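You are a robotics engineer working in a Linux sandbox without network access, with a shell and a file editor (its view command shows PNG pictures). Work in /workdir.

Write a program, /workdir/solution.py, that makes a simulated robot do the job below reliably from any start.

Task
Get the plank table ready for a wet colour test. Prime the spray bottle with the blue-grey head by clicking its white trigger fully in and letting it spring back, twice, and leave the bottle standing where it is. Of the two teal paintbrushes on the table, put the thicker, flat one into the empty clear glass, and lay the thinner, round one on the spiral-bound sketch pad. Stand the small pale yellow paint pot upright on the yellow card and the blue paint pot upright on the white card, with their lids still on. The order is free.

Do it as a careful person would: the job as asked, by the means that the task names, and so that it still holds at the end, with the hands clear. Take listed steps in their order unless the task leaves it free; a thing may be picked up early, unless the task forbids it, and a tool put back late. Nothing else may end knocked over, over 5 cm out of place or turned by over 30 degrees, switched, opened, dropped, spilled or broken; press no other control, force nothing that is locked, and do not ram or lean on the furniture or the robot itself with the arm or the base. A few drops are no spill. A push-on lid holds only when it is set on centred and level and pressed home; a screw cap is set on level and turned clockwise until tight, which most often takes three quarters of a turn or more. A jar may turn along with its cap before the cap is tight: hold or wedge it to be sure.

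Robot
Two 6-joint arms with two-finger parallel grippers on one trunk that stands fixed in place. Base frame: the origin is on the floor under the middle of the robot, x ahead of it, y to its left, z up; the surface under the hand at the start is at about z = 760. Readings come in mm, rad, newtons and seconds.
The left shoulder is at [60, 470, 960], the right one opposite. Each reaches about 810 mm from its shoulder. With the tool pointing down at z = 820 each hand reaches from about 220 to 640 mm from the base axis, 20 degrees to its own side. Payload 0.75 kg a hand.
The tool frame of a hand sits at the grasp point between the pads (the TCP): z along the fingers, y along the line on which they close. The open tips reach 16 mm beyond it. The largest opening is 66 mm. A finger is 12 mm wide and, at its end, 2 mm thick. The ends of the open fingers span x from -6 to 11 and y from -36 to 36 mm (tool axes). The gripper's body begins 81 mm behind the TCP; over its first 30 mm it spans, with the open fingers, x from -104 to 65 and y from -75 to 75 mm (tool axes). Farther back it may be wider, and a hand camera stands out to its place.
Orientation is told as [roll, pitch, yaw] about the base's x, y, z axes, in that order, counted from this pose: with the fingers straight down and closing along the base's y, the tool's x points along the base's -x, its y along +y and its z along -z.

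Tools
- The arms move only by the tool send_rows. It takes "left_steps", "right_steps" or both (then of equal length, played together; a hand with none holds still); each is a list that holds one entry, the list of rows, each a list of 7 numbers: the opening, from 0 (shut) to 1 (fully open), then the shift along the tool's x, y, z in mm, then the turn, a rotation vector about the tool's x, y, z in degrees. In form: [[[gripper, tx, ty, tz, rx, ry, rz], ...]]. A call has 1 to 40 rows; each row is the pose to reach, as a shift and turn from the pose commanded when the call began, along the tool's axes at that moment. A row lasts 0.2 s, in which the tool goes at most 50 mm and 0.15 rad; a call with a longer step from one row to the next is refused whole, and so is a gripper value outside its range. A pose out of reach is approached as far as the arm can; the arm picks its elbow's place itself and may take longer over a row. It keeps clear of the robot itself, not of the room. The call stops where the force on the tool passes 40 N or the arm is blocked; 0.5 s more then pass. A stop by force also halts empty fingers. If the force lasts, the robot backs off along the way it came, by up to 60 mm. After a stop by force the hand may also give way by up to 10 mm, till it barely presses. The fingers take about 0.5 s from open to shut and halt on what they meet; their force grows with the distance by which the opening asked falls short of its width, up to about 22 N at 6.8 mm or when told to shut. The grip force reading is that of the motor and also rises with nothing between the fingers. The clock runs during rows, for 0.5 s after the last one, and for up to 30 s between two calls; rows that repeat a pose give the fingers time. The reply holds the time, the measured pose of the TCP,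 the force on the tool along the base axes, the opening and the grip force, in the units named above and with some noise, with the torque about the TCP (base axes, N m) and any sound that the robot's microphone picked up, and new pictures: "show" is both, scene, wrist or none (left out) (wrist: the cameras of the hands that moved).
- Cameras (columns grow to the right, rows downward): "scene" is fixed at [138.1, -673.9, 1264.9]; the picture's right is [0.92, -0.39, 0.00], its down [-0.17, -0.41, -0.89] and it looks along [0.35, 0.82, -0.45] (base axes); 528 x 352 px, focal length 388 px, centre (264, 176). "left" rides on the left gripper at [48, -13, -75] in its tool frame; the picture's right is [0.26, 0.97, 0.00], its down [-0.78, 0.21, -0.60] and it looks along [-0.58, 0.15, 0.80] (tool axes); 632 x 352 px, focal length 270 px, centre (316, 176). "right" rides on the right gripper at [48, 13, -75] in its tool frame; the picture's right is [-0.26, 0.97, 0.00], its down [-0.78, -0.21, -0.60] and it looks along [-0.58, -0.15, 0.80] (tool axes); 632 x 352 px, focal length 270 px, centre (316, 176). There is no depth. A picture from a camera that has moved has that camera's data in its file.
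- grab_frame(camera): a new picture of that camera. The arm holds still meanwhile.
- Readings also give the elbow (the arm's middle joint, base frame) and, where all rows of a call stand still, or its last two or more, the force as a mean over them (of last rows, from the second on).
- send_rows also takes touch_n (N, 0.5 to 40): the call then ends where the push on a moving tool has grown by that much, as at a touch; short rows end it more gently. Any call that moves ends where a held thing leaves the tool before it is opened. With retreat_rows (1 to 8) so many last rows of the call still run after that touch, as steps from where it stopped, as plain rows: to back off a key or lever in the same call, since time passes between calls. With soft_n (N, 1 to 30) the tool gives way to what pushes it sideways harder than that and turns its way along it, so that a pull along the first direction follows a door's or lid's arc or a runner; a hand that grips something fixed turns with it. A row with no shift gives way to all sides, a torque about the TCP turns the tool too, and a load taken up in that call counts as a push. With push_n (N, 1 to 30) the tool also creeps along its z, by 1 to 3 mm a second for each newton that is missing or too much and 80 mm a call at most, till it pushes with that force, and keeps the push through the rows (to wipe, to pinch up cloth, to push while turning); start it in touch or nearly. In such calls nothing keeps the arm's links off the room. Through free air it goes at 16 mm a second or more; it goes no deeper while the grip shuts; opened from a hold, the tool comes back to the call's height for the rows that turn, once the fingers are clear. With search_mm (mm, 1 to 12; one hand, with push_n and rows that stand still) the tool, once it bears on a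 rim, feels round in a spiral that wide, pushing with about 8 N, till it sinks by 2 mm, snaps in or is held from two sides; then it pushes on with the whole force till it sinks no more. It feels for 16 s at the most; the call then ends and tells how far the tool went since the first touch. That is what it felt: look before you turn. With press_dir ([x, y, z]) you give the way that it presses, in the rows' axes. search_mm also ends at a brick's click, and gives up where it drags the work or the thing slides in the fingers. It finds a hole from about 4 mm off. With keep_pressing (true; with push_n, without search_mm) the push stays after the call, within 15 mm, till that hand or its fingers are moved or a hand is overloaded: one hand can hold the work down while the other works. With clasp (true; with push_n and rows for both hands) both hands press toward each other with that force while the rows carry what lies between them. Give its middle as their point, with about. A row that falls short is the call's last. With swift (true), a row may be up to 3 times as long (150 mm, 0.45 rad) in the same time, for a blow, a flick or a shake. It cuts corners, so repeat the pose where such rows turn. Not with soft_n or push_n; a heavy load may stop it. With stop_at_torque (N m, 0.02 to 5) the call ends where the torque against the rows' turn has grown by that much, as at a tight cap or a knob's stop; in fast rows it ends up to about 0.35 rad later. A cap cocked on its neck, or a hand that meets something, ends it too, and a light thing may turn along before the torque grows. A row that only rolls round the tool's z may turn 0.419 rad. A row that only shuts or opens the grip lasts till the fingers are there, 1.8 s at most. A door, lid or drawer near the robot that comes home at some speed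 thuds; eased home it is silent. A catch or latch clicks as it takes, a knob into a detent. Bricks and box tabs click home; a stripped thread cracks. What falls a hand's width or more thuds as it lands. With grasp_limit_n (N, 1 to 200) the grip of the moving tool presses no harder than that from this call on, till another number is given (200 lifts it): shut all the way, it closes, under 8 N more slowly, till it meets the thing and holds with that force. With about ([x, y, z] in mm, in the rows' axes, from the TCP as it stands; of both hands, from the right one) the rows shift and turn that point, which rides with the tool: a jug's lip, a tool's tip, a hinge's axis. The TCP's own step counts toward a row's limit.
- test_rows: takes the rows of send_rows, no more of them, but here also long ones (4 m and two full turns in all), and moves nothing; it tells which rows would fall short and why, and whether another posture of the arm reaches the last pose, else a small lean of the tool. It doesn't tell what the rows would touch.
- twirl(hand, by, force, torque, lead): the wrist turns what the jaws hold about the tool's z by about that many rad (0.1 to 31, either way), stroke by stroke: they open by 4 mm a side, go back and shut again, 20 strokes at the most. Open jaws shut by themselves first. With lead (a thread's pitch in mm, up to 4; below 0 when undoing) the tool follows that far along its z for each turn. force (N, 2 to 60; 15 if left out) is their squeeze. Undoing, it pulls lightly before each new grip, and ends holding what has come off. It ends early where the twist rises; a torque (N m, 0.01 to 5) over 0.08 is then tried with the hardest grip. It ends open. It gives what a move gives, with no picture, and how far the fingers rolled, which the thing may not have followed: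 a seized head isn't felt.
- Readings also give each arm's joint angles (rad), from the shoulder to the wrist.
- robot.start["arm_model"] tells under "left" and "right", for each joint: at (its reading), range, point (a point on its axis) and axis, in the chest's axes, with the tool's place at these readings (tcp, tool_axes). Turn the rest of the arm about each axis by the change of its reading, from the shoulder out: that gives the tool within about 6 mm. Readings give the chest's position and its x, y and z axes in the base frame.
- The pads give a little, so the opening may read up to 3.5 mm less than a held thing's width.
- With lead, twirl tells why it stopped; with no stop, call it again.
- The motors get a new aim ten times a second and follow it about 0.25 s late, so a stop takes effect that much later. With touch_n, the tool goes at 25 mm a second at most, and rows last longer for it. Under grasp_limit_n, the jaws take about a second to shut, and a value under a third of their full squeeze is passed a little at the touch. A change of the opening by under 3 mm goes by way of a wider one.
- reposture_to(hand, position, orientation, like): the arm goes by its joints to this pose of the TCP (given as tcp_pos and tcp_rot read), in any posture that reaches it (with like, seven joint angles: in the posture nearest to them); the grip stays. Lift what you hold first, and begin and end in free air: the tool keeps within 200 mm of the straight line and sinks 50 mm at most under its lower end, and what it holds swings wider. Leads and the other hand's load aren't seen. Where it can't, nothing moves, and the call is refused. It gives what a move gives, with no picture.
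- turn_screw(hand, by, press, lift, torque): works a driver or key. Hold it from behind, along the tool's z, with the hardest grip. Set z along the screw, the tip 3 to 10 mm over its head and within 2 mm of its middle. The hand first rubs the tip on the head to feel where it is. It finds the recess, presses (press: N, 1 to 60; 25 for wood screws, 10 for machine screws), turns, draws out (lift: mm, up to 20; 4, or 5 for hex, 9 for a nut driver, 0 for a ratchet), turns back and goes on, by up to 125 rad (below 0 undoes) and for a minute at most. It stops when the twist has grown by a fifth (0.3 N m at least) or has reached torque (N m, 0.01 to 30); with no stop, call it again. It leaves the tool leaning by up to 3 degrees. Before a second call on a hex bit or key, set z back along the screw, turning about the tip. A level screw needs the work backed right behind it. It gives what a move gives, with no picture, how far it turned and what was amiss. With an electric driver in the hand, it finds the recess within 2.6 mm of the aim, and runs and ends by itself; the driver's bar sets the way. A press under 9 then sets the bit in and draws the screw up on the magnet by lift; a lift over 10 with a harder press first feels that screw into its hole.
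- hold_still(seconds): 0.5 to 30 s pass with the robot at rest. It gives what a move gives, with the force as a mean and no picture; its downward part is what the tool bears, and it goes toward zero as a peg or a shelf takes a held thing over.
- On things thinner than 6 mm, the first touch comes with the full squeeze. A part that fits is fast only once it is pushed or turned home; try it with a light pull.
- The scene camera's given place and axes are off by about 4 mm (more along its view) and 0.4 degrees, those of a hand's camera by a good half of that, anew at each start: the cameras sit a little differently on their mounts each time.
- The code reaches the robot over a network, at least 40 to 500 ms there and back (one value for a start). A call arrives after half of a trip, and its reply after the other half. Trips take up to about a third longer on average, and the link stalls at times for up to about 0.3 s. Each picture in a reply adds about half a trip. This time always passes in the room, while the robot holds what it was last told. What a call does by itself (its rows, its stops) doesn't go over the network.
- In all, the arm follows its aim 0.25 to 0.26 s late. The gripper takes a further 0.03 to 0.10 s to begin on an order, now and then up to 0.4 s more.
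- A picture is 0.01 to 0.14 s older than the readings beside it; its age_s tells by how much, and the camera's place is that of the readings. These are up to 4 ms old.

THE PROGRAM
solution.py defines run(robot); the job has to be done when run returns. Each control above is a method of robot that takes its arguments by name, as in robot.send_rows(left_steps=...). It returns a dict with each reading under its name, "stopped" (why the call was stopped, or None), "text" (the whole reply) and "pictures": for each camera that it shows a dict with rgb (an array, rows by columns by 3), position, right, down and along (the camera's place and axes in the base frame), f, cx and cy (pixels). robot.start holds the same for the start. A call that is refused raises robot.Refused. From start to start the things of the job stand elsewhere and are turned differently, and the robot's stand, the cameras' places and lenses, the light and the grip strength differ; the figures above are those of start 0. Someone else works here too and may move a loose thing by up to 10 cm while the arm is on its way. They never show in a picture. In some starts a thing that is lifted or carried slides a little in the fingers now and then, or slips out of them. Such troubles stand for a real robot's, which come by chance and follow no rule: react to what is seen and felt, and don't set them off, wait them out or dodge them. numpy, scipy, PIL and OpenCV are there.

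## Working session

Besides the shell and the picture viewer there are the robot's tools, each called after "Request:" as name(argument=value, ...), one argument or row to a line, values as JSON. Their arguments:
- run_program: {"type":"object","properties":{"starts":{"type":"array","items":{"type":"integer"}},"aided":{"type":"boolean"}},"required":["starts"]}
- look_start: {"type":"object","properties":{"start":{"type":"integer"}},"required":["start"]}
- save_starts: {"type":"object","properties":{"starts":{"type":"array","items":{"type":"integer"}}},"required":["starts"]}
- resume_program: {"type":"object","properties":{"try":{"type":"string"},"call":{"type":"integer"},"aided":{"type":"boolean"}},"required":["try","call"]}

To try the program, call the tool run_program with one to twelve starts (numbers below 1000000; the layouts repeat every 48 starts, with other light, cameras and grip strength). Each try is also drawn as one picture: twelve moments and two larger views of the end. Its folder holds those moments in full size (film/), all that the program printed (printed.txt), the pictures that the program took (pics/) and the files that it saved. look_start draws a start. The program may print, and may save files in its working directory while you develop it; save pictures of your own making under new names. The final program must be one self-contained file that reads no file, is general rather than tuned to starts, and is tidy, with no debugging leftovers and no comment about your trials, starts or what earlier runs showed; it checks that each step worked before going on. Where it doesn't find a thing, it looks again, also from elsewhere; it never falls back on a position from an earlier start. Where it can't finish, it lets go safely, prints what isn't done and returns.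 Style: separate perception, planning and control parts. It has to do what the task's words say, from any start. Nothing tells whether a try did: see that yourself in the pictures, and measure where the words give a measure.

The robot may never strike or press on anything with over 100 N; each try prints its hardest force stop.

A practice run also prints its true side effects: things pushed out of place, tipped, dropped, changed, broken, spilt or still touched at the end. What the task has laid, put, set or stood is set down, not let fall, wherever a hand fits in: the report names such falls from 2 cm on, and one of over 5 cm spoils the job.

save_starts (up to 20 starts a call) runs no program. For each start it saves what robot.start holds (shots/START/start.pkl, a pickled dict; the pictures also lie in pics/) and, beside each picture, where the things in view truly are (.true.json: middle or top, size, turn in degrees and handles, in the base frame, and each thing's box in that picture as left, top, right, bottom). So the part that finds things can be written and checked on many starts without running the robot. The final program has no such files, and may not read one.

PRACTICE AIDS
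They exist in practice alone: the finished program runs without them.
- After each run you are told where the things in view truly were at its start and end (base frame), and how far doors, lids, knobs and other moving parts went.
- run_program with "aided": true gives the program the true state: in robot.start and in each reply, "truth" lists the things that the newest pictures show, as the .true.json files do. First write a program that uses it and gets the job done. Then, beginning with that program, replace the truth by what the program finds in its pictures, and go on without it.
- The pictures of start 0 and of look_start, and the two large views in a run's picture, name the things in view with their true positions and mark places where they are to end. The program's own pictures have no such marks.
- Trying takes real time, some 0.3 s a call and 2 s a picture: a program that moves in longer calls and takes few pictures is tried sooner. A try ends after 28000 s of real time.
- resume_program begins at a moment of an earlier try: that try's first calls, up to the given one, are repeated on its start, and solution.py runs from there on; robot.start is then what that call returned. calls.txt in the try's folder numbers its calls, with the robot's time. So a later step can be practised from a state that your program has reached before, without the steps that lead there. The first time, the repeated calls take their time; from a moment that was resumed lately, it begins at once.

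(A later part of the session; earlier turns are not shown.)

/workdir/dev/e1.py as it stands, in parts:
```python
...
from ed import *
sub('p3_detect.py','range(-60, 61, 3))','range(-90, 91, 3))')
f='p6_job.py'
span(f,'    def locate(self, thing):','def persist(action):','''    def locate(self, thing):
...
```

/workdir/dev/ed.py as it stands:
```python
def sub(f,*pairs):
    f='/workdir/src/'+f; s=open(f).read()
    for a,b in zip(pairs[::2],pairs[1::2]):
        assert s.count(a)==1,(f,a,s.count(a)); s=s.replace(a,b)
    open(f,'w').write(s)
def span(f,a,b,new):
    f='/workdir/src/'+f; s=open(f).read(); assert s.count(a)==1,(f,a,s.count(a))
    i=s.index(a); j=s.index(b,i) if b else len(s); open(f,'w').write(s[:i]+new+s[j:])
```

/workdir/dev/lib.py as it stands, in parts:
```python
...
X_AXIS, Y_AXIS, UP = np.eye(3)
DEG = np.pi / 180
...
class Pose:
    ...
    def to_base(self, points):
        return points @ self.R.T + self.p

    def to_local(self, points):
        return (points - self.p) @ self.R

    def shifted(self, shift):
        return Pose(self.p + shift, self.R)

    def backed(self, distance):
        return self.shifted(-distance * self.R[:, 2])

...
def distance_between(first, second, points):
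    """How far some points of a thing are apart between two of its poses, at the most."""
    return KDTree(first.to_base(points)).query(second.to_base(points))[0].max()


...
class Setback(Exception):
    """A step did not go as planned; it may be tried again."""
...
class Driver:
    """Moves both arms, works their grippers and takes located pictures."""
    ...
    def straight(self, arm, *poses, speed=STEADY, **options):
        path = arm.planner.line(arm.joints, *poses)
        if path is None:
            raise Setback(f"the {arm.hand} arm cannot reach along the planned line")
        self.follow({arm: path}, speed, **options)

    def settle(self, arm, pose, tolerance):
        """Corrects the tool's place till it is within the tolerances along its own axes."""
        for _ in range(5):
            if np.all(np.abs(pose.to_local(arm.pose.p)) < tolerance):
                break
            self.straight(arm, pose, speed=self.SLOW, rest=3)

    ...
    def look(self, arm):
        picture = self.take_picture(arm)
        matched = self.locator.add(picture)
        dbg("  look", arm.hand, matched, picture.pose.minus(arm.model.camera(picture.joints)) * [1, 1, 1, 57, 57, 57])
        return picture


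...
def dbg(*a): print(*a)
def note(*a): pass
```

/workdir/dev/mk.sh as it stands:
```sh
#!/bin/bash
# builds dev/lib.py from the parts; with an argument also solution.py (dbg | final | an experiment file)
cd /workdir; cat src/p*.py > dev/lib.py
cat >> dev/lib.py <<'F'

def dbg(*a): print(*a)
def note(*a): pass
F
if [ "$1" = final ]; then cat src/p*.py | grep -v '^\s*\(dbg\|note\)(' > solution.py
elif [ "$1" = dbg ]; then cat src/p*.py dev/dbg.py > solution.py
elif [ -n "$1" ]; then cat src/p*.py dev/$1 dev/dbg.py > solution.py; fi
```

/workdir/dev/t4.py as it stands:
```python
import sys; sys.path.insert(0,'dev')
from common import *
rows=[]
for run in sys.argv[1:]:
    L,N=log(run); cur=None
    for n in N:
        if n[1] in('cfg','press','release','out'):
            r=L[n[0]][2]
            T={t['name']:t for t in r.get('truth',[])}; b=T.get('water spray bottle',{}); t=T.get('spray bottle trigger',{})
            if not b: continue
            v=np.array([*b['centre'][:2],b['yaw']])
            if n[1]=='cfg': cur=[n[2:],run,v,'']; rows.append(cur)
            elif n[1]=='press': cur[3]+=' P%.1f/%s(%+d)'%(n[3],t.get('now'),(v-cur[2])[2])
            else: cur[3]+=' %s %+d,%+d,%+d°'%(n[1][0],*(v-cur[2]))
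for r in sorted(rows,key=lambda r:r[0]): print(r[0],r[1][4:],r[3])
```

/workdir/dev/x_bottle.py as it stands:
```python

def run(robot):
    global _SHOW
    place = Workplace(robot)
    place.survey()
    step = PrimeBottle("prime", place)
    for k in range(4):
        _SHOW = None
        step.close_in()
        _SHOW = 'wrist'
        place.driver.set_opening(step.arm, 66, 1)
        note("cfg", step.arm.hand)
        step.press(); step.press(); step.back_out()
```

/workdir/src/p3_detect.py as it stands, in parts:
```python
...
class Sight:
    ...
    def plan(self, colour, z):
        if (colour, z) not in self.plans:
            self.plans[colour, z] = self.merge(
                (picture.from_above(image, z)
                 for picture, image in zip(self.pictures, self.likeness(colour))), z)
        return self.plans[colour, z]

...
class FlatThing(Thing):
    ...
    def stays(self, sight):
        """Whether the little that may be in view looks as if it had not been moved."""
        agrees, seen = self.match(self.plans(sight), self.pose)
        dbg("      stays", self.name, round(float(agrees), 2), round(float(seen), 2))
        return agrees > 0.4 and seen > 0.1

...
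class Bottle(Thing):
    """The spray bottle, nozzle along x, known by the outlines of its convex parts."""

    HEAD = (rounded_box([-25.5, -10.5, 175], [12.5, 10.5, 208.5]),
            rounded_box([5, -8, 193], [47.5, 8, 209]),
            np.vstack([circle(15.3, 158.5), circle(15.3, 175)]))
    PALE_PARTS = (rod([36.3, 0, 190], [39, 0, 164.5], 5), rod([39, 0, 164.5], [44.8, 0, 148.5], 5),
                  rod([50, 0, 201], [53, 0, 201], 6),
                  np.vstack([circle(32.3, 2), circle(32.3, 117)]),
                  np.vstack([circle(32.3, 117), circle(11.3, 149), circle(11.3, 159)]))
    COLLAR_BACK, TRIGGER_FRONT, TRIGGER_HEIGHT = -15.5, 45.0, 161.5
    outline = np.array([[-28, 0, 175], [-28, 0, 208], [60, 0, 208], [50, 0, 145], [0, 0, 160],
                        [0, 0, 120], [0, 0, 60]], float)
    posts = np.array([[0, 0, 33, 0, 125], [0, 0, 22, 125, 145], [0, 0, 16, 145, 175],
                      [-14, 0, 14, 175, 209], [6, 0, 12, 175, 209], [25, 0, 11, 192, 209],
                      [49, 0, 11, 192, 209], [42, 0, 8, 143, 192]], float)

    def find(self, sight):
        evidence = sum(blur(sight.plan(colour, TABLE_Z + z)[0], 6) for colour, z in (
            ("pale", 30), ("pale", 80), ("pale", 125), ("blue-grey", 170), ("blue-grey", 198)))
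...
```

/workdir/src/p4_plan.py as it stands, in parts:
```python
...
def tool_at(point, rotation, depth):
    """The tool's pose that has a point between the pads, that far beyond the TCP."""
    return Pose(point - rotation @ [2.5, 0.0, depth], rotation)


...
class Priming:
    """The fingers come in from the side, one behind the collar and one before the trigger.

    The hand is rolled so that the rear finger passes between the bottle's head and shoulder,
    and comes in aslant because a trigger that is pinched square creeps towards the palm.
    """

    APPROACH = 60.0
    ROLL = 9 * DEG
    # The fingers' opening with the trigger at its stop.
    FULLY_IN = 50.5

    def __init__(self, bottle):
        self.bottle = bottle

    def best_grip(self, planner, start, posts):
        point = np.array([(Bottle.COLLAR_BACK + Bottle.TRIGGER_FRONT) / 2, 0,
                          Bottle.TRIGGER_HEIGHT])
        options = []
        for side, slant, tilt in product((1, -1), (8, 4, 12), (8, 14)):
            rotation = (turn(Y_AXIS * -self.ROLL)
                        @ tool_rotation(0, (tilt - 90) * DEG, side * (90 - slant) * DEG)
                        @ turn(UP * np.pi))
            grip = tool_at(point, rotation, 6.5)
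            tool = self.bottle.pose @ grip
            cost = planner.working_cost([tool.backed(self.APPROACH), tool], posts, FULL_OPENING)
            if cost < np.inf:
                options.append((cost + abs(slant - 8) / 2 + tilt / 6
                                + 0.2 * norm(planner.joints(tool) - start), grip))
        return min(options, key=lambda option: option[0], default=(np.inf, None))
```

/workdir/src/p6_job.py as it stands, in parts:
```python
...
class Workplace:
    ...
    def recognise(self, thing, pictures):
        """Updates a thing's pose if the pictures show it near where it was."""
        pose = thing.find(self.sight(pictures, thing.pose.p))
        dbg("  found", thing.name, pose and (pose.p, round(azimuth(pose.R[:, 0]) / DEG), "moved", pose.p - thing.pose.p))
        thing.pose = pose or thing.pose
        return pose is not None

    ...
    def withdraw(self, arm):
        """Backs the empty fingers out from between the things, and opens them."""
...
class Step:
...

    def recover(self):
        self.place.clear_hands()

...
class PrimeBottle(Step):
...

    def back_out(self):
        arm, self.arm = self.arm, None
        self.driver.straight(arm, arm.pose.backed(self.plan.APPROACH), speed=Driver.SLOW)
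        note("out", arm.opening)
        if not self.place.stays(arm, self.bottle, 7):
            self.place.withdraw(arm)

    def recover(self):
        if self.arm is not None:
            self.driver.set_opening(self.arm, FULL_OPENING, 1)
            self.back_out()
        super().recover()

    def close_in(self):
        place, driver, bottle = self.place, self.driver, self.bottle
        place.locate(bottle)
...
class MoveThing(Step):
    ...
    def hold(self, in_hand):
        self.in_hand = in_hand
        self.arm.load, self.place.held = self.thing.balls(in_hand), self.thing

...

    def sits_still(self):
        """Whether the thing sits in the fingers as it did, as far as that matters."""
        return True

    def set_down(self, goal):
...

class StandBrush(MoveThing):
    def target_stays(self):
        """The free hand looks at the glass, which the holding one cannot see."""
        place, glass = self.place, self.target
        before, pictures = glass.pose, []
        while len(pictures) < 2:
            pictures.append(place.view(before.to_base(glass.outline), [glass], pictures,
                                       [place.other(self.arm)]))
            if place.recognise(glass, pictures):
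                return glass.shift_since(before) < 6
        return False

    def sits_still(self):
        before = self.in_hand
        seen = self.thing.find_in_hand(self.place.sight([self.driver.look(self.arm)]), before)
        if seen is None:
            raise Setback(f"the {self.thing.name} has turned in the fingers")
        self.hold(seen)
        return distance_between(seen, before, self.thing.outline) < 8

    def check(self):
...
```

```bash
cd /workdir; python3 - <<'E'
import sys; sys.path.insert(0,'dev')
from ed import *
sub('p4_plan.py','ROLL = 9 * DEG','ROLL = 7.5 * DEG',
'''        point = np.array([(Bottle.COLLAR_BACK + Bottle.TRIGGER_FRONT) / 2, 0,
                          Bottle.TRIGGER_HEIGHT])
''','','grip = tool_at(point, rotation, 6.5)','grip = tool_at(Bottle.PINCH, rotation, 6.5)',
'''        return min(options, key=lambda option: option[0], default=(np.inf, None))
''','''        return min(options, key=lambda option: option[0], default=(np.inf, None))

    def centred(self, tool):
        """The tool shifted sideways so that neither finger rubs, least of all on the trigger."""
        middle = self.bottle.pose.to_base(Bottle.PINCH + X_AXIS)
        return tool.shifted(np.clip(tool.to_local(middle)[1], -4, 4) * tool.R[:, 1])
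''')
sub('p3_detect.py','''    COLLAR_BACK, TRIGGER_FRONT, TRIGGER_HEIGHT = -15.5, 45.0, 161.5
''','''    # Midway between the collar's back and the trigger's front.
    PINCH = np.array([14.8, 0.0, 162.2])
''')
span('p6_job.py','    def back_out(self):','    def recover(self):\n        if self.arm','''    def back_out(self):
        arm, self.arm = self.arm, None
        place, driver = self.place, self.driver
        place.recognise(self.bottle, [driver.look(arm)])
        pose = self.plan.centred(arm.pose)
        dbg("  centring", arm.pose.to_local(pose.p))
        driver.straight(arm, pose, speed=Driver.SLOW, rest=3)
        driver.settle(arm, pose, [2.5, 1.0, 2.5])
        driver.straight(arm, pose.backed(13), speed=Driver.SLOW / 3)
        driver.straight(arm, pose.backed(self.plan.APPROACH), speed=Driver.SLOW)
        note("out", arm.opening)
        if not place.stays(arm, self.bottle, 7):
            place.withdraw(arm)

''')
E
dev/mk.sh x_bottle.py
```

```text
(no output)
```

Request:
run_program(
  starts=[0,48,10,21],
  aided=true,
)

```text
start 0: the program ran to its end; ended at 240 s after 103 calls; force stops 0; side effects: none; picture: runs/019_start0/film.png
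truly, at the start (base frame, mm): spray bottle trigger middle [485.0, 78.0, 928.0], turned to -0.0 degrees (shut 0.0, open 20.0); flat paintbrush middle [375.0, 290.0, 767.0], turned -90.0 degrees; mixing glass middle [572.0, 73.0, 797.0], turned 6.0 degrees; round paintbrush middle [395.0, -220.0, 764.0], turned -21.0 degrees; sketch pad middle [657.0, -101.0, 769.0], turned -173.0 degrees; paint pot middle [450.0, 200.0, 770.0], turned 90.0 degrees; painting card middle [373.0, 102.0, 760.0], turned 96.0 degrees; paint pot middle [470.0, -90.0, 770.0], turned 90.0 degrees; painting card middle [379.0, -89.0, 760.0], turned -100.0 degrees; paint pot lid middle [470.0, -90.0, 781.0], turned 90.0 degrees; water spray bottle middle [485.0, 51.0, 864.0], turned 90.0 degrees; paint pot lid middle [420.0, -315.0, 781.0], turned -69.0 degrees; paint pot middle [420.0, -315.0, 770.0], turned -69.0 degrees; paint pot lid middle [455.0, -380.0, 781.0], turned -136.0 degrees; paint pot middle [455.0, -380.0, 770.0], turned -136.0 degrees; paint pot lid middle [425.0, -440.0, 781.0], turned 157.0 degrees
truly, at the end (base frame, mm): spray bottle trigger middle [468.0, 83.0, 928.0], turned to -0.0 degrees (shut 0.0, open 20.0); flat paintbrush middle [375.0, 290.0, 767.0], turned -90.0 degrees; mixing glass middle [572.0, 73.0, 797.0], turned 6.0 degrees; round paintbrush middle [395.0, -220.0, 764.0], turned -21.0 degrees; sketch pad middle [657.0, -101.0, 769.0], turned -173.0 degrees; paint pot middle [450.0, 200.0, 770.0], turned 90.0 degrees; painting card middle [373.0, 102.0, 760.0], turned 96.0 degrees; paint pot middle [470.0, -90.0, 770.0], turned 90.0 degrees; painting card middle [379.0, -89.0, 760.0], turned -100.0 degrees; water spray bottle middle [474.0, 57.0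, 864.0], turned 102.0 degrees; paint pot lid middle [470.0, -90.0, 781.0], turned 90.0 degrees; paint pot lid middle [450.0, 200.0, 781.0], turned 90.0 degrees; paint pot lid middle [450.0, -500.0, 781.0], turned 90.0 degrees; paint pot lid middle [425.0, -440.0, 781.0], turned 157.0 degrees; ink pad middle [415.0, -595.0, 766.0], turned 94.0 degrees; top page middle [658.0, -98.0, 772.0], turned to -0.0 degrees (shut 0.0, open 182.0)
truly, parts that move: spray bottle trigger turns from 0 (shut) to 20 (open) degrees: -0 at the start, -0 to 20 on the way, -0 at the end; top page turns from 0 (shut) to 182 (open) degrees: -0 at the start, -0 to -0 on the way, -0 at the end
cpu 61.8

start 48: the program ran to its end; ended at 236 s after 106 calls; force stops 0; side effects: none; picture: runs/019_start48/film.png
truly, at the start (base frame, mm): spray bottle trigger middle [485.0, 78.0, 928.0], turned to -0.0 degrees (shut 0.0, open 20.0); flat paintbrush middle [375.0, 290.0, 767.0], turned -90.0 degrees; mixing glass middle [572.0, 73.0, 797.0], turned 6.0 degrees; round paintbrush middle [395.0, -220.0, 764.0], turned -21.0 degrees; sketch pad middle [657.0, -101.0, 769.0], turned -173.0 degrees; paint pot middle [450.0, 200.0, 770.0], turned 90.0 degrees; painting card middle [373.0, 102.0, 760.0], turned 96.0 degrees; paint pot middle [470.0, -90.0, 770.0], turned 90.0 degrees; painting card middle [379.0, -89.0, 760.0], turned -100.0 degrees; water spray bottle middle [485.0, 51.0, 864.0], turned 90.0 degrees; paint pot lid middle [470.0, -90.0, 781.0], turned 90.0 degrees; paint pot lid middle [450.0, 200.0, 781.0], turned 90.0 degrees; paint pot lid middle [420.0, -315.0, 781.0], turned -69.0 degrees; paint pot middle [420.0, -315.0, 770.0], turned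 -69.0 degrees; paint pot lid middle [455.0, -380.0, 781.0], turned -136.0 degrees; paint pot middle [455.0, -380.0, 770.0], turned -136.0 degrees
truly, at the end (base frame, mm): spray bottle trigger middle [478.0, 76.0, 928.0], turned to -0.0 degrees (shut 0.0, open 20.0); flat paintbrush middle [375.0, 290.0, 767.0], turned -90.0 degrees; mixing glass middle [572.0, 73.0, 797.0], turned 6.0 degrees; round paintbrush middle [395.0, -220.0, 764.0], turned -21.0 degrees; sketch pad middle [657.0, -101.0, 769.0], turned -173.0 degrees; paint pot middle [450.0, 200.0, 770.0], turned 90.0 degrees; painting card middle [373.0, 102.0, 760.0], turned 96.0 degrees; paint pot middle [470.0, -90.0, 770.0], turned 90.0 degrees; painting card middle [379.0, -89.0, 760.0], turned -100.0 degrees; water spray bottle middle [479.0, 49.0, 864.0], turned 94.0 degrees; paint pot lid middle [470.0, -90.0, 781.0], turned 90.0 degrees; paint pot lid middle [450.0, 200.0, 781.0], turned 90.0 degrees; paint pot lid middle [450.0, -500.0, 781.0], turned 90.0 degrees; paint pot lid middle [425.0, -440.0, 781.0], turned 157.0 degrees; paint pot middle [450.0, -500.0, 770.0], turned 90.0 degrees; ink pad middle [415.0, -595.0, 766.0], turned 94.0 degrees
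truly, parts that move: spray bottle trigger turns from 0 (shut) to 20 (open) degrees: -0 at the start, -0 to 20 on the way, -0 at the end; top page turns from 0 (shut) to 182 (open) degrees: -0 at the start, -0 to -0 on the way, -0 at the end
cpu 63.0

start 10: the program ran to its end; ended at 277 s after 102 calls; force stops 0; side effects: none; picture: runs/019_start10/film.png
truly, at the start (base frame, mm): spray bottle trigger middle [535.0, 128.0, 928.0], turned to -0.0 degrees (shut 0.0, open 20.0); flat paintbrush middle [502.0, 345.0, 767.0], turned -56.0 degrees; mixing glass middle [712.0, 228.0, 797.0], turned -134.0 degrees; round paintbrush middle [503.0, -180.0, 764.0], turned 143.0 degrees; sketch pad middle [609.0, -132.0, 769.0], turned -180.0 degrees; paint pot middle [500.0, 250.0, 770.0], turned 90.0 degrees; painting card middle [424.0, 299.0, 760.0], turned 85.0 degrees; paint pot middle [520.0, -40.0, 770.0], turned 90.0 degrees; painting card middle [428.0, -32.0, 760.0], turned 75.0 degrees; water spray bottle middle [535.0, 101.0, 864.0], turned 90.0 degrees; paint pot lid middle [500.0, 250.0, 781.0], turned 90.0 degrees; paint pot lid middle [520.0, -40.0, 781.0], turned 90.0 degrees; paint pot lid middle [470.0, -265.0, 781.0], turned -69.0 degrees; paint pot middle [470.0, -265.0, 770.0], turned -69.0 degrees; paint pot lid middle [505.0, -330.0, 781.0], turned -136.0 degrees; paint pot middle [505.0, -330.0, 770.0], turned -136.0 degrees
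truly, at the end (base frame, mm): spray bottle trigger middle [518.0, 123.0, 928.0], turned to -0.0 degrees (shut 0.0, open 20.0); flat paintbrush middle [502.0, 345.0, 767.0], turned -56.0 degrees; mixing glass middle [712.0, 228.0, 797.0], turned -134.0 degrees; round paintbrush middle [503.0, -180.0, 764.0], turned 143.0 degrees; sketch pad middle [609.0, -132.0, 769.0], turned -180.0 degrees; paint pot middle [500.0, 250.0, 770.0], turned 90.0 degrees; painting card middle [424.0, 299.0, 760.0], turned 85.0 degrees; paint pot middle [520.0, -40.0, 770.0], turned 90.0 degrees; painting card middle [428.0, -32.0, 760.0], turned 75.0 degrees; water spray bottle middle [522.0, 97.0, 864.0], turned 98.0 degrees; paint pot lid middle [520.0, -40.0, 781.0], turned 90.0 degrees; paint pot lid middle [500.0, 250.0, 781.0], turned 90.0 degrees; top page middle [610.0, -130.0, 772.0], turned to -0.0 degrees (shut 0.0, open 182.0); ink pad middle [465.0, -545.0, 766.0], turned 94.0 degrees; paint pot lid middle [500.0, -450.0, 781.0], turned 90.0 degrees; paint pot lid middle [475.0, -390.0, 781.0], turned 157.0 degrees
truly, parts that move: spray bottle trigger turns from 0 (shut) to 20 (open) degrees: -0 at the start, -0 to 20 on the way, -0 at the end; top page turns from 0 (shut) to 182 (open) degrees: -0 at the start, -0 to -0 on the way, -0 at the end
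cpu 63.3

start 21: the program ran to its end; ended at 289 s after 111 calls; force stops 0; side effects: none; picture: runs/019_start21/film.png
truly, at the start (base frame, mm): spray bottle trigger middle [485.0, 78.0, 928.0], turned to -0.0 degrees (shut 0.0, open 20.0); flat paintbrush middle [456.0, 312.0, 767.0], turned -176.0 degrees; mixing glass middle [646.0, 279.0, 797.0], turned 25.0 degrees; round paintbrush middle [453.0, -230.0, 764.0], turned 143.0 degrees; sketch pad middle [559.0, -182.0, 769.0], turned -180.0 degrees; paint pot middle [450.0, 200.0, 770.0], turned 90.0 degrees; painting card middle [390.0, 180.0, 760.0], turned 90.0 degrees; paint pot middle [470.0, -90.0, 770.0], turned 90.0 degrees; painting card middle [390.0, -100.0, 760.0], turned 90.0 degrees; water spray bottle middle [485.0, 51.0, 864.0], turned 90.0 degrees; paint pot lid middle [450.0, 200.0, 781.0], turned 90.0 degrees; paint pot lid middle [470.0, -90.0, 781.0], turned 90.0 degrees; paint pot lid middle [420.0, -315.0, 781.0], turned -69.0 degrees; paint pot middle [420.0, -315.0, 770.0], turned -69.0 degrees; top page middle [560.0, -180.0, 772.0], turned to -0.0 degrees (shut 0.0, open 182.0)
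truly, at the end (base frame, mm): spray bottle trigger middle [471.0, 77.0, 928.0], turned to -0.0 degrees (shut 0.0, open 20.0); flat paintbrush middle [456.0, 312.0, 767.0], turned -176.0 degrees; mixing glass middle [646.0, 279.0, 797.0], turned 25.0 degrees; round paintbrush middle [453.0, -230.0, 764.0], turned 143.0 degrees; sketch pad middle [559.0, -182.0, 769.0], turned -180.0 degrees; paint pot middle [450.0, 200.0, 770.0], turned 90.0 degrees; painting card middle [390.0, 180.0, 760.0], turned 90.0 degrees; paint pot middle [470.0, -90.0, 770.0], turned 90.0 degrees; painting card middle [390.0, -100.0, 760.0], turned 90.0 degrees; water spray bottle middle [475.0, 51.0, 864.0], turned 98.0 degrees; paint pot lid middle [470.0, -90.0, 781.0], turned 90.0 degrees; paint pot lid middle [450.0, 200.0, 781.0], turned 90.0 degrees; paint pot lid middle [450.0, -500.0, 781.0], turned 90.0 degrees; paint pot lid middle [425.0, -440.0, 781.0], turned 157.0 degrees; ink pad middle [415.0, -595.0, 766.0], turned 94.0 degrees; paint pot middle [450.0, -500.0, 770.0], turned 90.0 degrees
truly, parts that move: spray bottle trigger turns from 0 (shut) to 20 (open) degrees: -0 at the start, -0 to 20 on the way, -0 at the end; top page turns from 0 (shut) to 182 (open) degrees: -0 at the start, -0 to -0 on the way, -0 at the end
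cpu 66.3
```

```bash
cd /workdir; python3 dev/t4.py $(cd runs; ls -d 019_*) | cut -c1-160; grep -A3 centring runs/019_start0/dbg.txt | cut -c1-100
```

```text
('left',) start0  P49.9/20.0(-2) r -1,+0,+2° P49.5/20.0(+1) r -3,+3,+4° o -3,+3,+3°
('left',) start0  P49.1/20.0(-2) r +0,-2,+1° P49.1/20.0(+0) r -1,-1,+2° o -1,-1,+2°
('left',) start0  P49.4/20.0(-2) r -1,-2,+1° P49.3/20.0(+0) r -2,-1,+2° o -2,-1,+2°
('left',) start0  P49.5/20.0(-3) r -3,+4,+2° P48.7/20.0(+3) r -5,+3,+5° o -5,+5,+5°
('left',) start10  P49.8/20.0(-2) r -1,-2,+1° P48.8/20.0(-2) r -3,-2,+2° o -3,-2,+2°
('left',) start10  P49.6/20.0(-2) r -1,+0,+0° P49.1/20.0(-2) r -4,+1,+2° o -4,+1,+2°
('left',) start10  P49.9/20.0(-2) r +0,-2,+0° P48.7/20.0(-2) r -3,+0,+2° o -3,+0,+2°
('left',) start10  P49.7/20.0(-3) r +0,-1,-1° P49.4/20.0(-3) r -3,-3,+2° o -3,-3,+2°
('left',) start21  P49.9/20.0(-2) r +1,-5,+0° P49.3/20.0(-2) r -2,-3,+2° o -2,-3,+2°
('left',) start21  P49.6/20.0(-2) r -1,+0,+0° P49.5/20.0(-1) r -3,-1,+2° o -3,-1,+2°
('left',) start21  P49.4/20.0(-2) r +0,-1,+1° P49.2/20.0(-1) r -3,+3,+2° o -3,+3,+2°
('left',) start48  P49.7/20.0(-2) r +0,-3,+1° P49.4/20.0(+0) r -1,-3,+2° o -1,-3,+2°
('left',) start48  P50.4/20.0(-2) r +0,-2,+0° P49.5/20.0(-2) r -2,-2,+1° o -2,-2,+1°
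('left',) start48  P50.1/20.0(-1) r +1,-3,+1° P49.3/20.0(-1) r -1,+1,+1° o -1,+1,+0°
('left',) start48  P50.8/20.0(-2) P50.2/20.0(-2) r +0,-2,+0° P50.3/20.0(-1) r -2,+2,+1° o -2,+2,+1°
('right',) start21  P49.7/20.0(-2) r -1,+2,+1° P49.6/20.0(+0) r -2,+1,+2° o -2,+1,+2°
[38]   centring [ 0. -3. -0.]
[39]   move left [478.   60.6 923.4] err [-0.  -1.7  3. ] open 65.6
[40]   move left [477.2  62.1 918. ] err [-0.8 -0.1 -2.4] open 65.6
[41]   move left [465.   61.3 917.8] err [-0.2  0.9 -4.2] open 65.7
--
[58]   centring [-0.  -1.1  0. ]
[59]   move left [473.7  60.9 915.8] err [-0.2 -0.2 -1.6] open 65.8
[60]   move left [462.3  57.4 920.8] err [ 1.1 -1.4  1.9] open 65.8
[61]   move left [413.7  51.3 924.2] err [-1.6  1.1 -0.4] open 65.8
--
[76]   centring [-0.  -0.1  0. ]
[77]   move left [474.1  59.4 919.3] err [ 0.  -0.1 -0.5] open 65.8
[78]   move left [463.5  55.5 921.8] err [ 2.  -1.3  0.5] open 65.8
[79]   move left [415.5  47.2 925.9] err [-0.3  0.3 -0.9] open 65.8
--
[98]   centring [-0. -4.  0.]
[99]   move left [472.   60.3 923.5] err [-0.1 -1.2  0.6] open 65.9
[100]   move left [471.6  61.5 924. ] err [-0.5 -0.   1. ] open 65.9
[101]   move left [459.2  57.8 923.5] err [-0.5 -0.3 -1. ] open 65.9
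```

```bash
cd /workdir; python3 - <<'E'
import sys; sys.path.insert(0,'dev')
from ed import *
sub('p4_plan.py','(8, 4, 12), (8, 14)','(9, 5, 12), (8, 14)','abs(slant - 8) / 2','abs(slant - 9) / 2')
sub('p6_job.py','''class StandBrush(MoveThing):
''','''class StandBrush(MoveThing):
    gripped_anew = False

''','''    def sits_still(self):
        before = self.in_hand
''','''    def sits_still(self):
        """A brush that cannot be made out in the fingers is gripped anew, but only once."""
        before = self.in_hand
''','''        if seen is None:
            raise Setback(f"the {self.thing.name} has turned in the fingers")
        self.hold(seen)
        return distance_between(seen, before, self.thing.outline) < 8
''','''        if seen is None and not self.gripped_anew:
            self.gripped_anew = True
            raise Setback(f"the {self.thing.name} cannot be made out in the fingers")
        self.hold(seen or before)
        return distance_between(self.in_hand, before, self.thing.outline) < 8
''')
E
dev/mk.sh dbg
```

```text
(no output)
```

Request:
run_program(
  starts=[12,15,17,22,23,24],
)

```text
start 12: the program ran to its end; ended at 429 s after 161 calls; force stops 0; side effects: none; picture: runs/020_start12/film.png
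truly, at the start (base frame, mm): spray bottle trigger middle [485.0, 78.0, 928.0], turned to -0.0 degrees (shut 0.0, open 20.0); flat paintbrush middle [528.0, 317.0, 767.0], turned 168.0 degrees; mixing glass middle [583.0, 215.0, 797.0], turned -23.0 degrees; round paintbrush middle [354.0, -279.0, 764.0], turned 93.0 degrees; sketch pad middle [620.0, -147.0, 769.0], turned 179.0 degrees; paint pot middle [450.0, 200.0, 770.0], turned 90.0 degrees; painting card middle [390.0, 180.0, 760.0], turned 90.0 degrees; paint pot middle [470.0, -90.0, 770.0], turned 90.0 degrees; painting card middle [390.0, -100.0, 760.0], turned 90.0 degrees; paint pot lid middle [470.0, -90.0, 781.0], turned 90.0 degrees; water spray bottle middle [485.0, 51.0, 864.0], turned 90.0 degrees; paint pot lid middle [420.0, -315.0, 781.0], turned -69.0 degrees; paint pot middle [420.0, -315.0, 770.0], turned -69.0 degrees; paint pot lid middle [450.0, 200.0, 781.0], turned 90.0 degrees; paint pot lid middle [455.0, -380.0, 781.0], turned -136.0 degrees; paint pot middle [455.0, -380.0, 770.0], turned -136.0 degrees
truly, at the end (base frame, mm): spray bottle trigger middle [482.0, 78.0, 928.0], turned to -0.0 degrees (shut 0.0, open 20.0); flat paintbrush middle [580.0, 184.0, 848.0], turned -92.0 degrees; mixing glass middle [583.0, 215.0, 797.0], turned -23.0 degrees; round paintbrush middle [617.0, -149.0, 776.0], turned 130.0 degrees; sketch pad middle [613.0, -153.0, 769.0], turned 178.0 degrees; paint pot middle [390.0, 178.0, 771.0], turned 92.0 degrees; painting card middle [390.0, 180.0, 760.0], turned 90.0 degrees; paint pot middle [391.0, -98.0, 771.0], turned 91.0 degrees; painting card middle [390.0, -100.0, 760.0], turned 90.0 degrees; paint pot lid middle [450.0, -500.0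, 781.0], turned 90.0 degrees; paint pot lid middle [425.0, -440.0, 781.0], turned 157.0 degrees; paint pot middle [450.0, -500.0, 770.0], turned 90.0 degrees; paint pot middle [425.0, -440.0, 770.0], turned 157.0 degrees; ink pad middle [415.0, -595.0, 766.0], turned 94.0 degrees; paint pot lid middle [455.0, -380.0, 781.0], turned -136.0 degrees; paint pot middle [455.0, -380.0, 770.0], turned -136.0 degrees
truly, parts that move: spray bottle trigger turns from 0 (shut) to 20 (open) degrees: -0 at the start, -0 to 20 on the way, -0 at the end; top page turns from 0 (shut) to 182 (open) degrees: -0 at the start, -0 to -0 on the way, -0 at the end; sharpener crank turns from 0 (shut) to 360 (open) degrees: 0 at the start, 0 to 0 on the way, 0 at the end
All steps are done.
cpu 80.9

start 15: the program ran to its end; ended at 509 s after 175 calls; force stops 0; side effects: none; picture: runs/020_start15/film.png
truly, at the start (base frame, mm): spray bottle trigger middle [485.0, 78.0, 928.0], turned to -0.0 degrees (shut 0.0, open 20.0); flat paintbrush middle [580.0, 264.0, 767.0], turned -89.0 degrees; mixing glass middle [649.0, 280.0, 797.0], turned -52.0 degrees; round paintbrush middle [506.0, -225.0, 764.0], turned -68.0 degrees; sketch pad middle [655.0, -120.0, 769.0], turned 180.0 degrees; paint pot middle [450.0, 200.0, 770.0], turned 90.0 degrees; painting card middle [390.0, 180.0, 760.0], turned 90.0 degrees; paint pot middle [470.0, -90.0, 770.0], turned 90.0 degrees; painting card middle [390.0, -100.0, 760.0], turned 90.0 degrees; paint pot lid middle [470.0, -90.0, 781.0], turned 90.0 degrees; water spray bottle middle [485.0, 51.0, 864.0], turned 90.0 degrees; paint pot lid middle [420.0, -315.0, 781.0], turned -69.0 degrees; paint pot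 middle [420.0, -315.0, 770.0], turned -69.0 degrees; paint pot lid middle [450.0, 200.0, 781.0], turned 90.0 degrees; paint pot lid middle [455.0, -380.0, 781.0], turned -136.0 degrees; paint pot middle [455.0, -380.0, 770.0], turned -136.0 degrees
truly, at the end (base frame, mm): spray bottle trigger middle [485.0, 83.0, 928.0], turned to -0.0 degrees (shut 0.0, open 20.0); flat paintbrush middle [661.0, 233.0, 857.0], turned -75.0 degrees; mixing glass middle [649.0, 280.0, 797.0], turned -52.0 degrees; round paintbrush middle [654.0, -116.0, 776.0], turned 46.0 degrees; sketch pad middle [655.0, -121.0, 769.0], turned 180.0 degrees; paint pot middle [392.0, 181.0, 771.0], turned 90.0 degrees; painting card middle [390.0, 180.0, 760.0], turned 90.0 degrees; paint pot middle [388.0, -100.0, 771.0], turned 103.0 degrees; painting card middle [387.0, -103.0, 760.0], turned 90.0 degrees; paint pot lid middle [450.0, -500.0, 781.0], turned 90.0 degrees; paint pot lid middle [425.0, -440.0, 781.0], turned 157.0 degrees; ink pad middle [415.0, -595.0, 766.0], turned 94.0 degrees; paint pot middle [425.0, -440.0, 770.0], turned 157.0 degrees; paint pot lid middle [455.0, -380.0, 781.0], turned -136.0 degrees; paint pot middle [455.0, -380.0, 770.0], turned -136.0 degrees; paint pot lid middle [420.0, -315.0, 781.0], turned -69.0 degrees
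truly, parts that move: spray bottle trigger turns from 0 (shut) to 20 (open) degrees: -0 at the start, -0 to 20 on the way, -0 at the end; top page turns from 0 (shut) to 182 (open) degrees: -0 at the start, -0 to -0 on the way, -0 at the end; sharpener crank turns from 0 (shut) to 360 (open) degrees: 0 at the start, 0 to 0 on the way, 0 at the end
All steps are done.
cpu 81.9

start 17: the program ran to its end; ended at 464 s after 168 calls; force stops 0; side effects: none; picture: runs/020_start17/film.png
truly, at the start (base frame, mm): spray bottle trigger middle [485.0, 78.0, 928.0], turned to -0.0 degrees (shut 0.0, open 20.0); flat paintbrush middle [517.0, 281.0, 767.0], turned -156.0 degrees; mixing glass middle [689.0, 281.0, 797.0], turned -132.0 degrees; round paintbrush middle [553.0, -288.0, 764.0], turned -77.0 degrees; sketch pad middle [654.0, -189.0, 769.0], turned 3.0 degrees; paint pot middle [450.0, 200.0, 770.0], turned 90.0 degrees; painting card middle [387.0, 98.0, 760.0], turned 94.0 degrees; paint pot middle [470.0, -90.0, 770.0], turned 90.0 degrees; painting card middle [390.0, -100.0, 760.0], turned 90.0 degrees; water spray bottle middle [485.0, 51.0, 864.0], turned 90.0 degrees; paint pot lid middle [450.0, 200.0, 781.0], turned 90.0 degrees; paint pot lid middle [470.0, -90.0, 781.0], turned 90.0 degrees; paint pot lid middle [420.0, -315.0, 781.0], turned -69.0 degrees; paint pot middle [420.0, -315.0, 770.0], turned -69.0 degrees
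truly, at the end (base frame, mm): spray bottle trigger middle [483.0, 76.0, 928.0], turned to -0.0 degrees (shut 0.0, open 20.0); flat paintbrush middle [705.0, 254.0, 848.0], turned -61.0 degrees; mixing glass middle [689.0, 281.0, 797.0], turned -132.0 degrees; round paintbrush middle [652.0, -202.0, 776.0], turned -130.0 degrees; sketch pad middle [654.0, -189.0, 769.0], turned 3.0 degrees; painting card middle [387.0, 98.0, 760.0], turned 94.0 degrees; paint pot middle [389.0, -100.0, 771.0], turned 91.0 degrees; painting card middle [389.0, -101.0, 760.0], turned 90.0 degrees; paint pot lid middle [450.0, -500.0, 781.0], turned 90.0 degrees; paint pot lid middle [425.0, -440.0, 781.0], turned 157.0 degrees; ink pad middle [415.0, -595.0, 766.0], turned 94.0 degrees; paint pot middle [450.0, -500.0, 770.0], turned 90.0 degrees; paint pot middle [425.0, -440.0, 770.0], turned 157.0 degrees; paint pot lid middle [455.0, -380.0, 781.0], turned -136.0 degrees; paint pot middle [455.0, -380.0, 770.0], turned -136.0 degrees; paint pot lid middle [420.0, -315.0, 781.0], turned -69.0 degrees
truly, parts that move: spray bottle trigger turns from 0 (shut) to 20 (open) degrees: -0 at the start, -0 to 20 on the way, -0 at the end; top page turns from 0 (shut) to 182 (open) degrees: -0 at the start, -0 to -0 on the way, -0 at the end; sharpener crank turns from 0 (shut) to 360 (open) degrees: 0 at the start, 0 to 0 on the way, 0 at the end; shavings drawer slides from 0 (shut) to 48 (open) mm: 0 at the start, 0 to 0 on the way, 0 at the end
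All steps are done.
cpu 82.3

start 22: the program ran to its end; ended at 530 s after 178 calls; force stops 0; side effects: none; picture: runs/020_start22/film.png
truly, at the start (base frame, mm): spray bottle trigger middle [485.0, 28.0, 928.0], turned to -0.0 degrees (shut 0.0, open 20.0); flat paintbrush middle [442.0, 259.0, 767.0], turned -146.0 degrees; mixing glass middle [602.0, 185.0, 797.0], turned -22.0 degrees; round paintbrush middle [477.0, -275.0, 764.0], turned 98.0 degrees; sketch pad middle [630.0, -120.0, 769.0], turned -10.0 degrees; paint pot middle [450.0, 150.0, 770.0], turned 90.0 degrees; painting card middle [372.0, 125.0, 760.0], turned -93.0 degrees; paint pot middle [470.0, -140.0, 770.0], turned 90.0 degrees; painting card middle [390.0, -150.0, 760.0], turned 90.0 degrees; water spray bottle middle [485.0, 1.0, 864.0], turned 90.0 degrees; paint pot lid middle [470.0, -140.0, 781.0], turned 90.0 degrees; paint pot lid middle [450.0, 150.0, 781.0], turned 90.0 degrees; paint pot lid middle [420.0, -365.0, 781.0], turned -69.0 degrees; paint pot middle [420.0, -365.0, 770.0], turned -69.0 degrees
truly, at the end (base frame, mm): spray bottle trigger middle [485.0, 30.0, 928.0], turned to -0.0 degrees (shut 0.0, open 20.0); flat paintbrush middle [610.0, 155.0, 847.0], turned -79.0 degrees; mixing glass middle [602.0, 185.0, 797.0], turned -22.0 degrees; round paintbrush middle [625.0, -133.0, 776.0], turned -145.0 degrees; sketch pad middle [630.0, -120.0, 769.0], turned -10.0 degrees; paint pot middle [373.0, 124.0, 771.0], turned 89.0 degrees; painting card middle [372.0, 125.0, 760.0], turned -93.0 degrees; paint pot middle [393.0, -151.0, 771.0], turned 120.0 degrees; painting card middle [393.0, -147.0, 760.0], turned 90.0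 degrees; paint pot lid middle [425.0, -490.0, 781.0], turned 157.0 degrees; paint pot lid middle [450.0, -550.0, 781.0], turned 90.0 degrees; paint pot middle [425.0, -490.0, 770.0], turned 157.0 degrees; paint pot middle [450.0, -550.0, 770.0], turned 90.0 degrees; paint pot lid middle [455.0, -430.0, 781.0], turned -136.0 degrees; paint pot middle [455.0, -430.0, 770.0], turned -136.0 degrees; ink pad middle [415.0, -645.0, 766.0], turned 94.0 degrees
truly, parts that move: spray bottle trigger turns from 0 (shut) to 20 (open) degrees: -0 at the start, -0 to 20 on the way, -0 at the end; top page turns from 0 (shut) to 182 (open) degrees: -0 at the start, -0 to -0 on the way, -0 at the end; sharpener crank turns from 0 (shut) to 360 (open) degrees: 0 at the start, 0 to 0 on the way, 0 at the end
All steps are done.
cpu 82.2

start 23: the program ran to its end; ended at 449 s after 164 calls; force stops 0; side effects: none; picture: runs/020_start23/film.png
truly, at the start (base frame, mm): spray bottle trigger middle [485.0, 128.0, 928.0], turned to -0.0 degrees (shut 0.0, open 20.0); flat paintbrush middle [504.0, 363.0, 767.0], turned -8.0 degrees; mixing glass middle [608.0, 216.0, 797.0], turned -53.0 degrees; round paintbrush middle [398.0, -172.0, 764.0], turned 28.0 degrees; sketch pad middle [604.0, -121.0, 769.0], turned -31.0 degrees; paint pot middle [450.0, 250.0, 770.0], turned 90.0 degrees; painting card middle [390.0, 230.0, 760.0], turned 90.0 degrees; paint pot middle [470.0, -40.0, 770.0], turned 90.0 degrees; painting card middle [390.0, -50.0, 760.0], turned 90.0 degrees; paint pot lid middle [470.0, -40.0, 781.0], turned 90.0 degrees; water spray bottle middle [485.0, 101.0, 864.0], turned 90.0 degrees; paint pot lid middle [420.0, -265.0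, 781.0], turned -69.0 degrees; paint pot middle [420.0, -265.0, 770.0], turned -69.0 degrees; paint pot lid middle [450.0, 250.0, 781.0], turned 90.0 degrees; top page middle [601.0, -123.0, 772.0], turned to -0.0 degrees (shut 0.0, open 182.0); paint pot lid middle [455.0, -330.0, 781.0], turned -136.0 degrees
truly, at the end (base frame, mm): spray bottle trigger middle [479.0, 126.0, 928.0], turned to -0.0 degrees (shut 0.0, open 20.0); flat paintbrush middle [613.0, 185.0, 847.0], turned -84.0 degrees; mixing glass middle [608.0, 216.0, 797.0], turned -53.0 degrees; round paintbrush middle [598.0, -130.0, 776.0], turned 15.0 degrees; sketch pad middle [604.0, -123.0, 769.0], turned -31.0 degrees; paint pot middle [391.0, 227.0, 771.0], turned 91.0 degrees; painting card middle [390.0, 230.0, 760.0], turned 90.0 degrees; paint pot middle [388.0, -50.0, 771.0], turned 92.0 degrees; painting card middle [390.0, -50.0, 760.0], turned 90.0 degrees; ink pad middle [415.0, -545.0, 766.0], turned 94.0 degrees; paint pot lid middle [450.0, -450.0, 781.0], turned 90.0 degrees; paint pot middle [450.0, -450.0, 770.0], turned 90.0 degrees; paint pot lid middle [425.0, -390.0, 781.0], turned 157.0 degrees; paint pot middle [425.0, -390.0, 770.0], turned 157.0 degrees; sponge middle [420.0, -720.0, 776.0]; paint pot lid middle [455.0, -330.0, 781.0], turned -136.0 degrees
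truly, parts that move: spray bottle trigger turns from 0 (shut) to 20 (open) degrees: -0 at the start, -0 to 20 on the way, -0 at the end; top page turns from 0 (shut) to 182 (open) degrees: -0 at the start, -0 to -0 on the way, -0 at the end; sharpener crank turns from 0 (shut) to 360 (open) degrees: 0 at the start, 0 to 0 on the way, 0 at the end
All steps are done.
cpu 77.3

start 24: the program ran to its end; ended at 471 s after 167 calls; force stops 0; side effects: none; picture: runs/020_start24/film.png
truly, at the start (base frame, mm): spray bottle trigger middle [485.0, -22.0, 928.0], turned to -0.0 degrees (shut 0.0, open 20.0); flat paintbrush middle [418.0, 211.0, 767.0], turned -32.0 degrees; mixing glass middle [615.0, 28.0, 797.0], turned 111.0 degrees; round paintbrush middle [395.0, -303.0, 764.0], turned 153.0 degrees; sketch pad middle [642.0, -248.0, 769.0], turned -83.0 degrees; paint pot middle [450.0, 100.0, 770.0], turned 90.0 degrees; painting card middle [390.0, 80.0, 760.0], turned 90.0 degrees; paint pot middle [470.0, -190.0, 770.0], turned 90.0 degrees; painting card middle [385.0, -142.0, 760.0], turned 81.0 degrees; paint pot lid middle [450.0, 100.0, 781.0], turned 90.0 degrees; water spray bottle middle [485.0, -49.0, 864.0], turned 90.0 degrees; paint pot lid middle [470.0, -190.0, 781.0], turned 90.0 degrees; paint pot lid middle [420.0, -415.0, 781.0], turned -69.0 degrees; paint pot middle [420.0, -415.0, 770.0], turned -69.0 degrees; paint pot lid middle [455.0, -480.0, 781.0], turned -136.0 degrees; paint pot middle [455.0, -480.0, 770.0], turned -136.0 degrees
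truly, at the end (base frame, mm): spray bottle trigger middle [480.0, -21.0, 928.0], turned to -0.0 degrees (shut 0.0, open 20.0); flat paintbrush middle [627.0, -1.0, 847.0], turned -63.0 degrees; mixing glass middle [615.0, 28.0, 797.0], turned 111.0 degrees; round paintbrush middle [635.0, -249.0, 776.0], turned 51.0 degrees; sketch pad middle [648.0, -251.0, 769.0], turned -83.0 degrees; painting card middle [390.0, 80.0, 760.0], turned 90.0 degrees; paint pot middle [385.0, -142.0, 771.0], turned 126.0 degrees; painting card middle [385.0, -144.0, 760.0], turned 81.0 degrees; paint pot lid middle [425.0, -540.0, 781.0], turned 157.0 degrees; paint pot middle [425.0, -540.0, 770.0], turned 157.0 degrees; paint pot lid middle [455.0, -480.0, 781.0], turned -136.0 degrees; paint pot lid middle [420.0, -415.0, 781.0], turned -69.0 degrees; paint pot lid middle [450.0, -600.0, 781.0], turned 90.0 degrees; paint pot middle [455.0, -480.0, 770.0], turned -136.0 degrees; paint pot middle [420.0, -415.0, 770.0], turned -69.0 degrees; paint pot middle [450.0, -600.0, 770.0], turned 90.0 degrees
truly, parts that move: spray bottle trigger turns from 0 (shut) to 20 (open) degrees: -0 at the start, -0 to 20 on the way, -0 at the end; top page turns from 0 (shut) to 182 (open) degrees: -0 at the start, -0 to -0 on the way, -0 at the end; sharpener crank turns from 0 (shut) to 360 (open) degrees: 0 at the start, 0 to 0 on the way, 0 at the end
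All steps are done.
cpu 82.9
```

View /workdir/runs/020_start15/film.png

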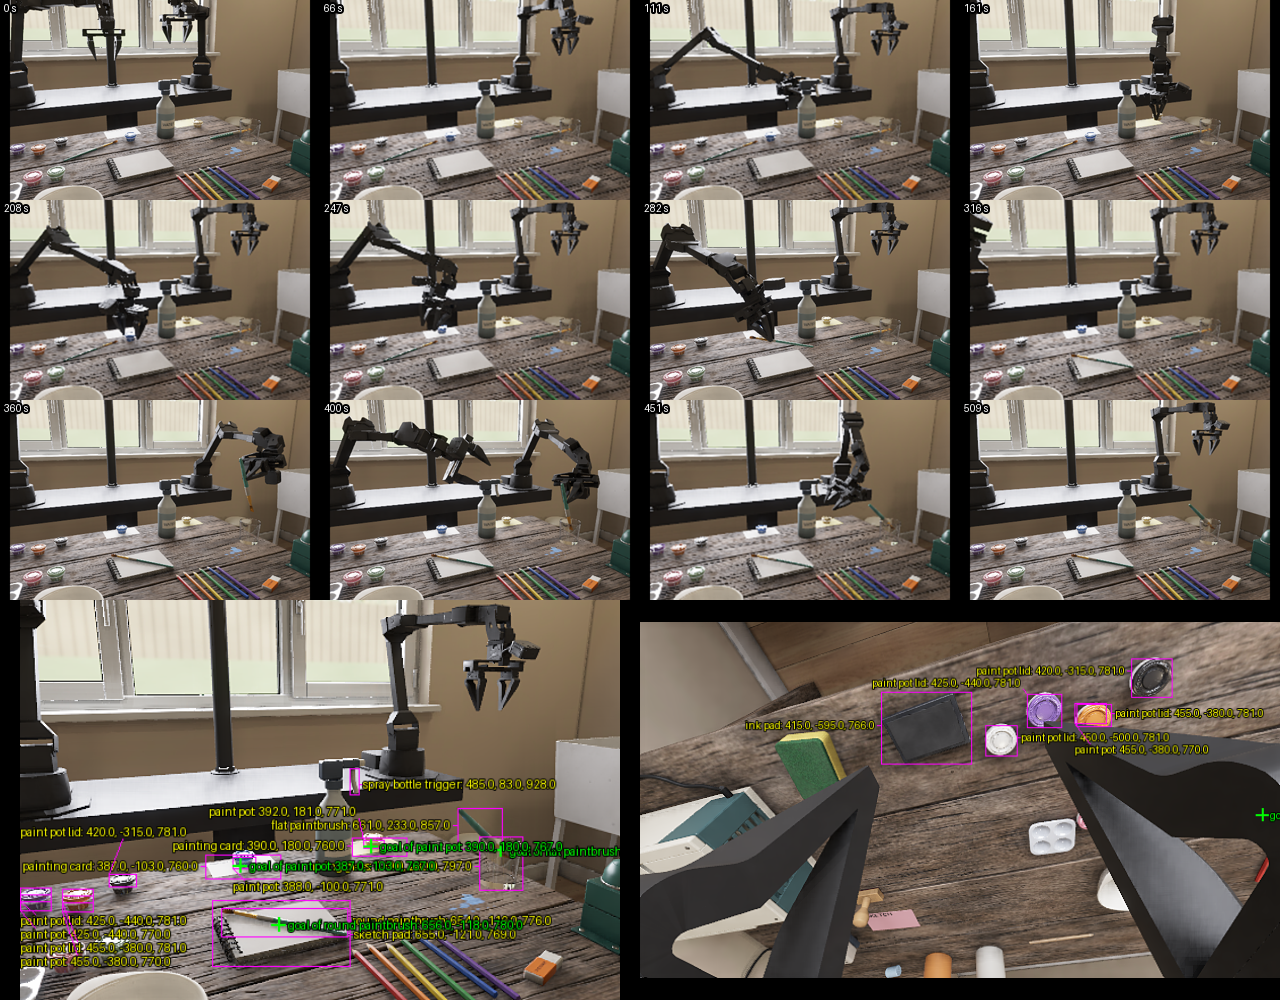

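```bash
cd /workdir; grep -h "aloft\|set down\|grasped\|SETBACK\|CHECK\|heard" runs/020_start15/dbg.txt runs/020_start12/dbg.txt | cut -c1-120; grep -c "" runs/020_*/dbg.txt; grep "None" runs/020_*/dbg.txt | grep found
```

```text
[34] !! t=95.4 stopped=None heard=click
[37] !! t=100.8 stopped=None heard=click
[57]   grasped 41.1 5.6 [-0.5 -0.7 -0. ]
[62]   set down [ 0.7 -0.2  0.1] 40.8
[77]   grasped 38.3 6.4 [ 0.9 -3.2  4.6]
[83]   set down [-0.1 -0.1  1.2] 38.3
[96]   grasped 7.1 25.5 [ 1.1 -2.2 -3.5]
[106]   set down [0.9 0.7 2.7] 7.0
[124]   grasped 10.4 33.1 [ 0.3 -2.1 -1.1]
[132]       aloft [-15.   -5.8] 0.43
[139]       aloft [0.  0.2] 0.45
[141]   set down [-0.4  0.2 -1.5] 10.4
[153]       aloft [285.   42.8  23.4] 0.4
[173]       aloft [285.   39.    9.4] 0.3
[35] !! t=83.3 stopped=None heard=click
[38] !! t=87.9 stopped=None heard=click
[55]   grasped 38.7 6.0 [-0.2 -1.1  1.8]
[60]   set down [ 0.3 -0.7  0.4] 38.7
[75]   grasped 38.7 6.2 [-1.3  0.3  3.3]
[80]   set down [0.7 1.2 0.8] 38.7
[92]   grasped 5.3 32.5 [ 0.6  2.1 -0.3]
[98]   set down [ 1.  -0.1  1. ] 5.2
[116]   grasped 10.5 32.8 [2.2 0.3 2.3]
[125]       aloft [-2.2  1.5] 0.33
[127]   set down [ 1.2 -0.1  0.3] 10.4
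[137]       aloft [261.9  36.   27.8] 0.3
[159]       aloft [262.5  33.8  25.6] 0.52
runs/020_start12/dbg.txt:285
runs/020_start15/dbg.txt:282
runs/020_start17/dbg.txt:277
runs/020_start22/dbg.txt:293
runs/020_start23/dbg.txt:269
runs/020_start24/dbg.txt:273
runs/020_start12/dbg.txt:[103]   found round brush None
runs/020_start12/dbg.txt:[139]   found spray bottle None
runs/020_start15/dbg.txt:[151]   found glass None
```

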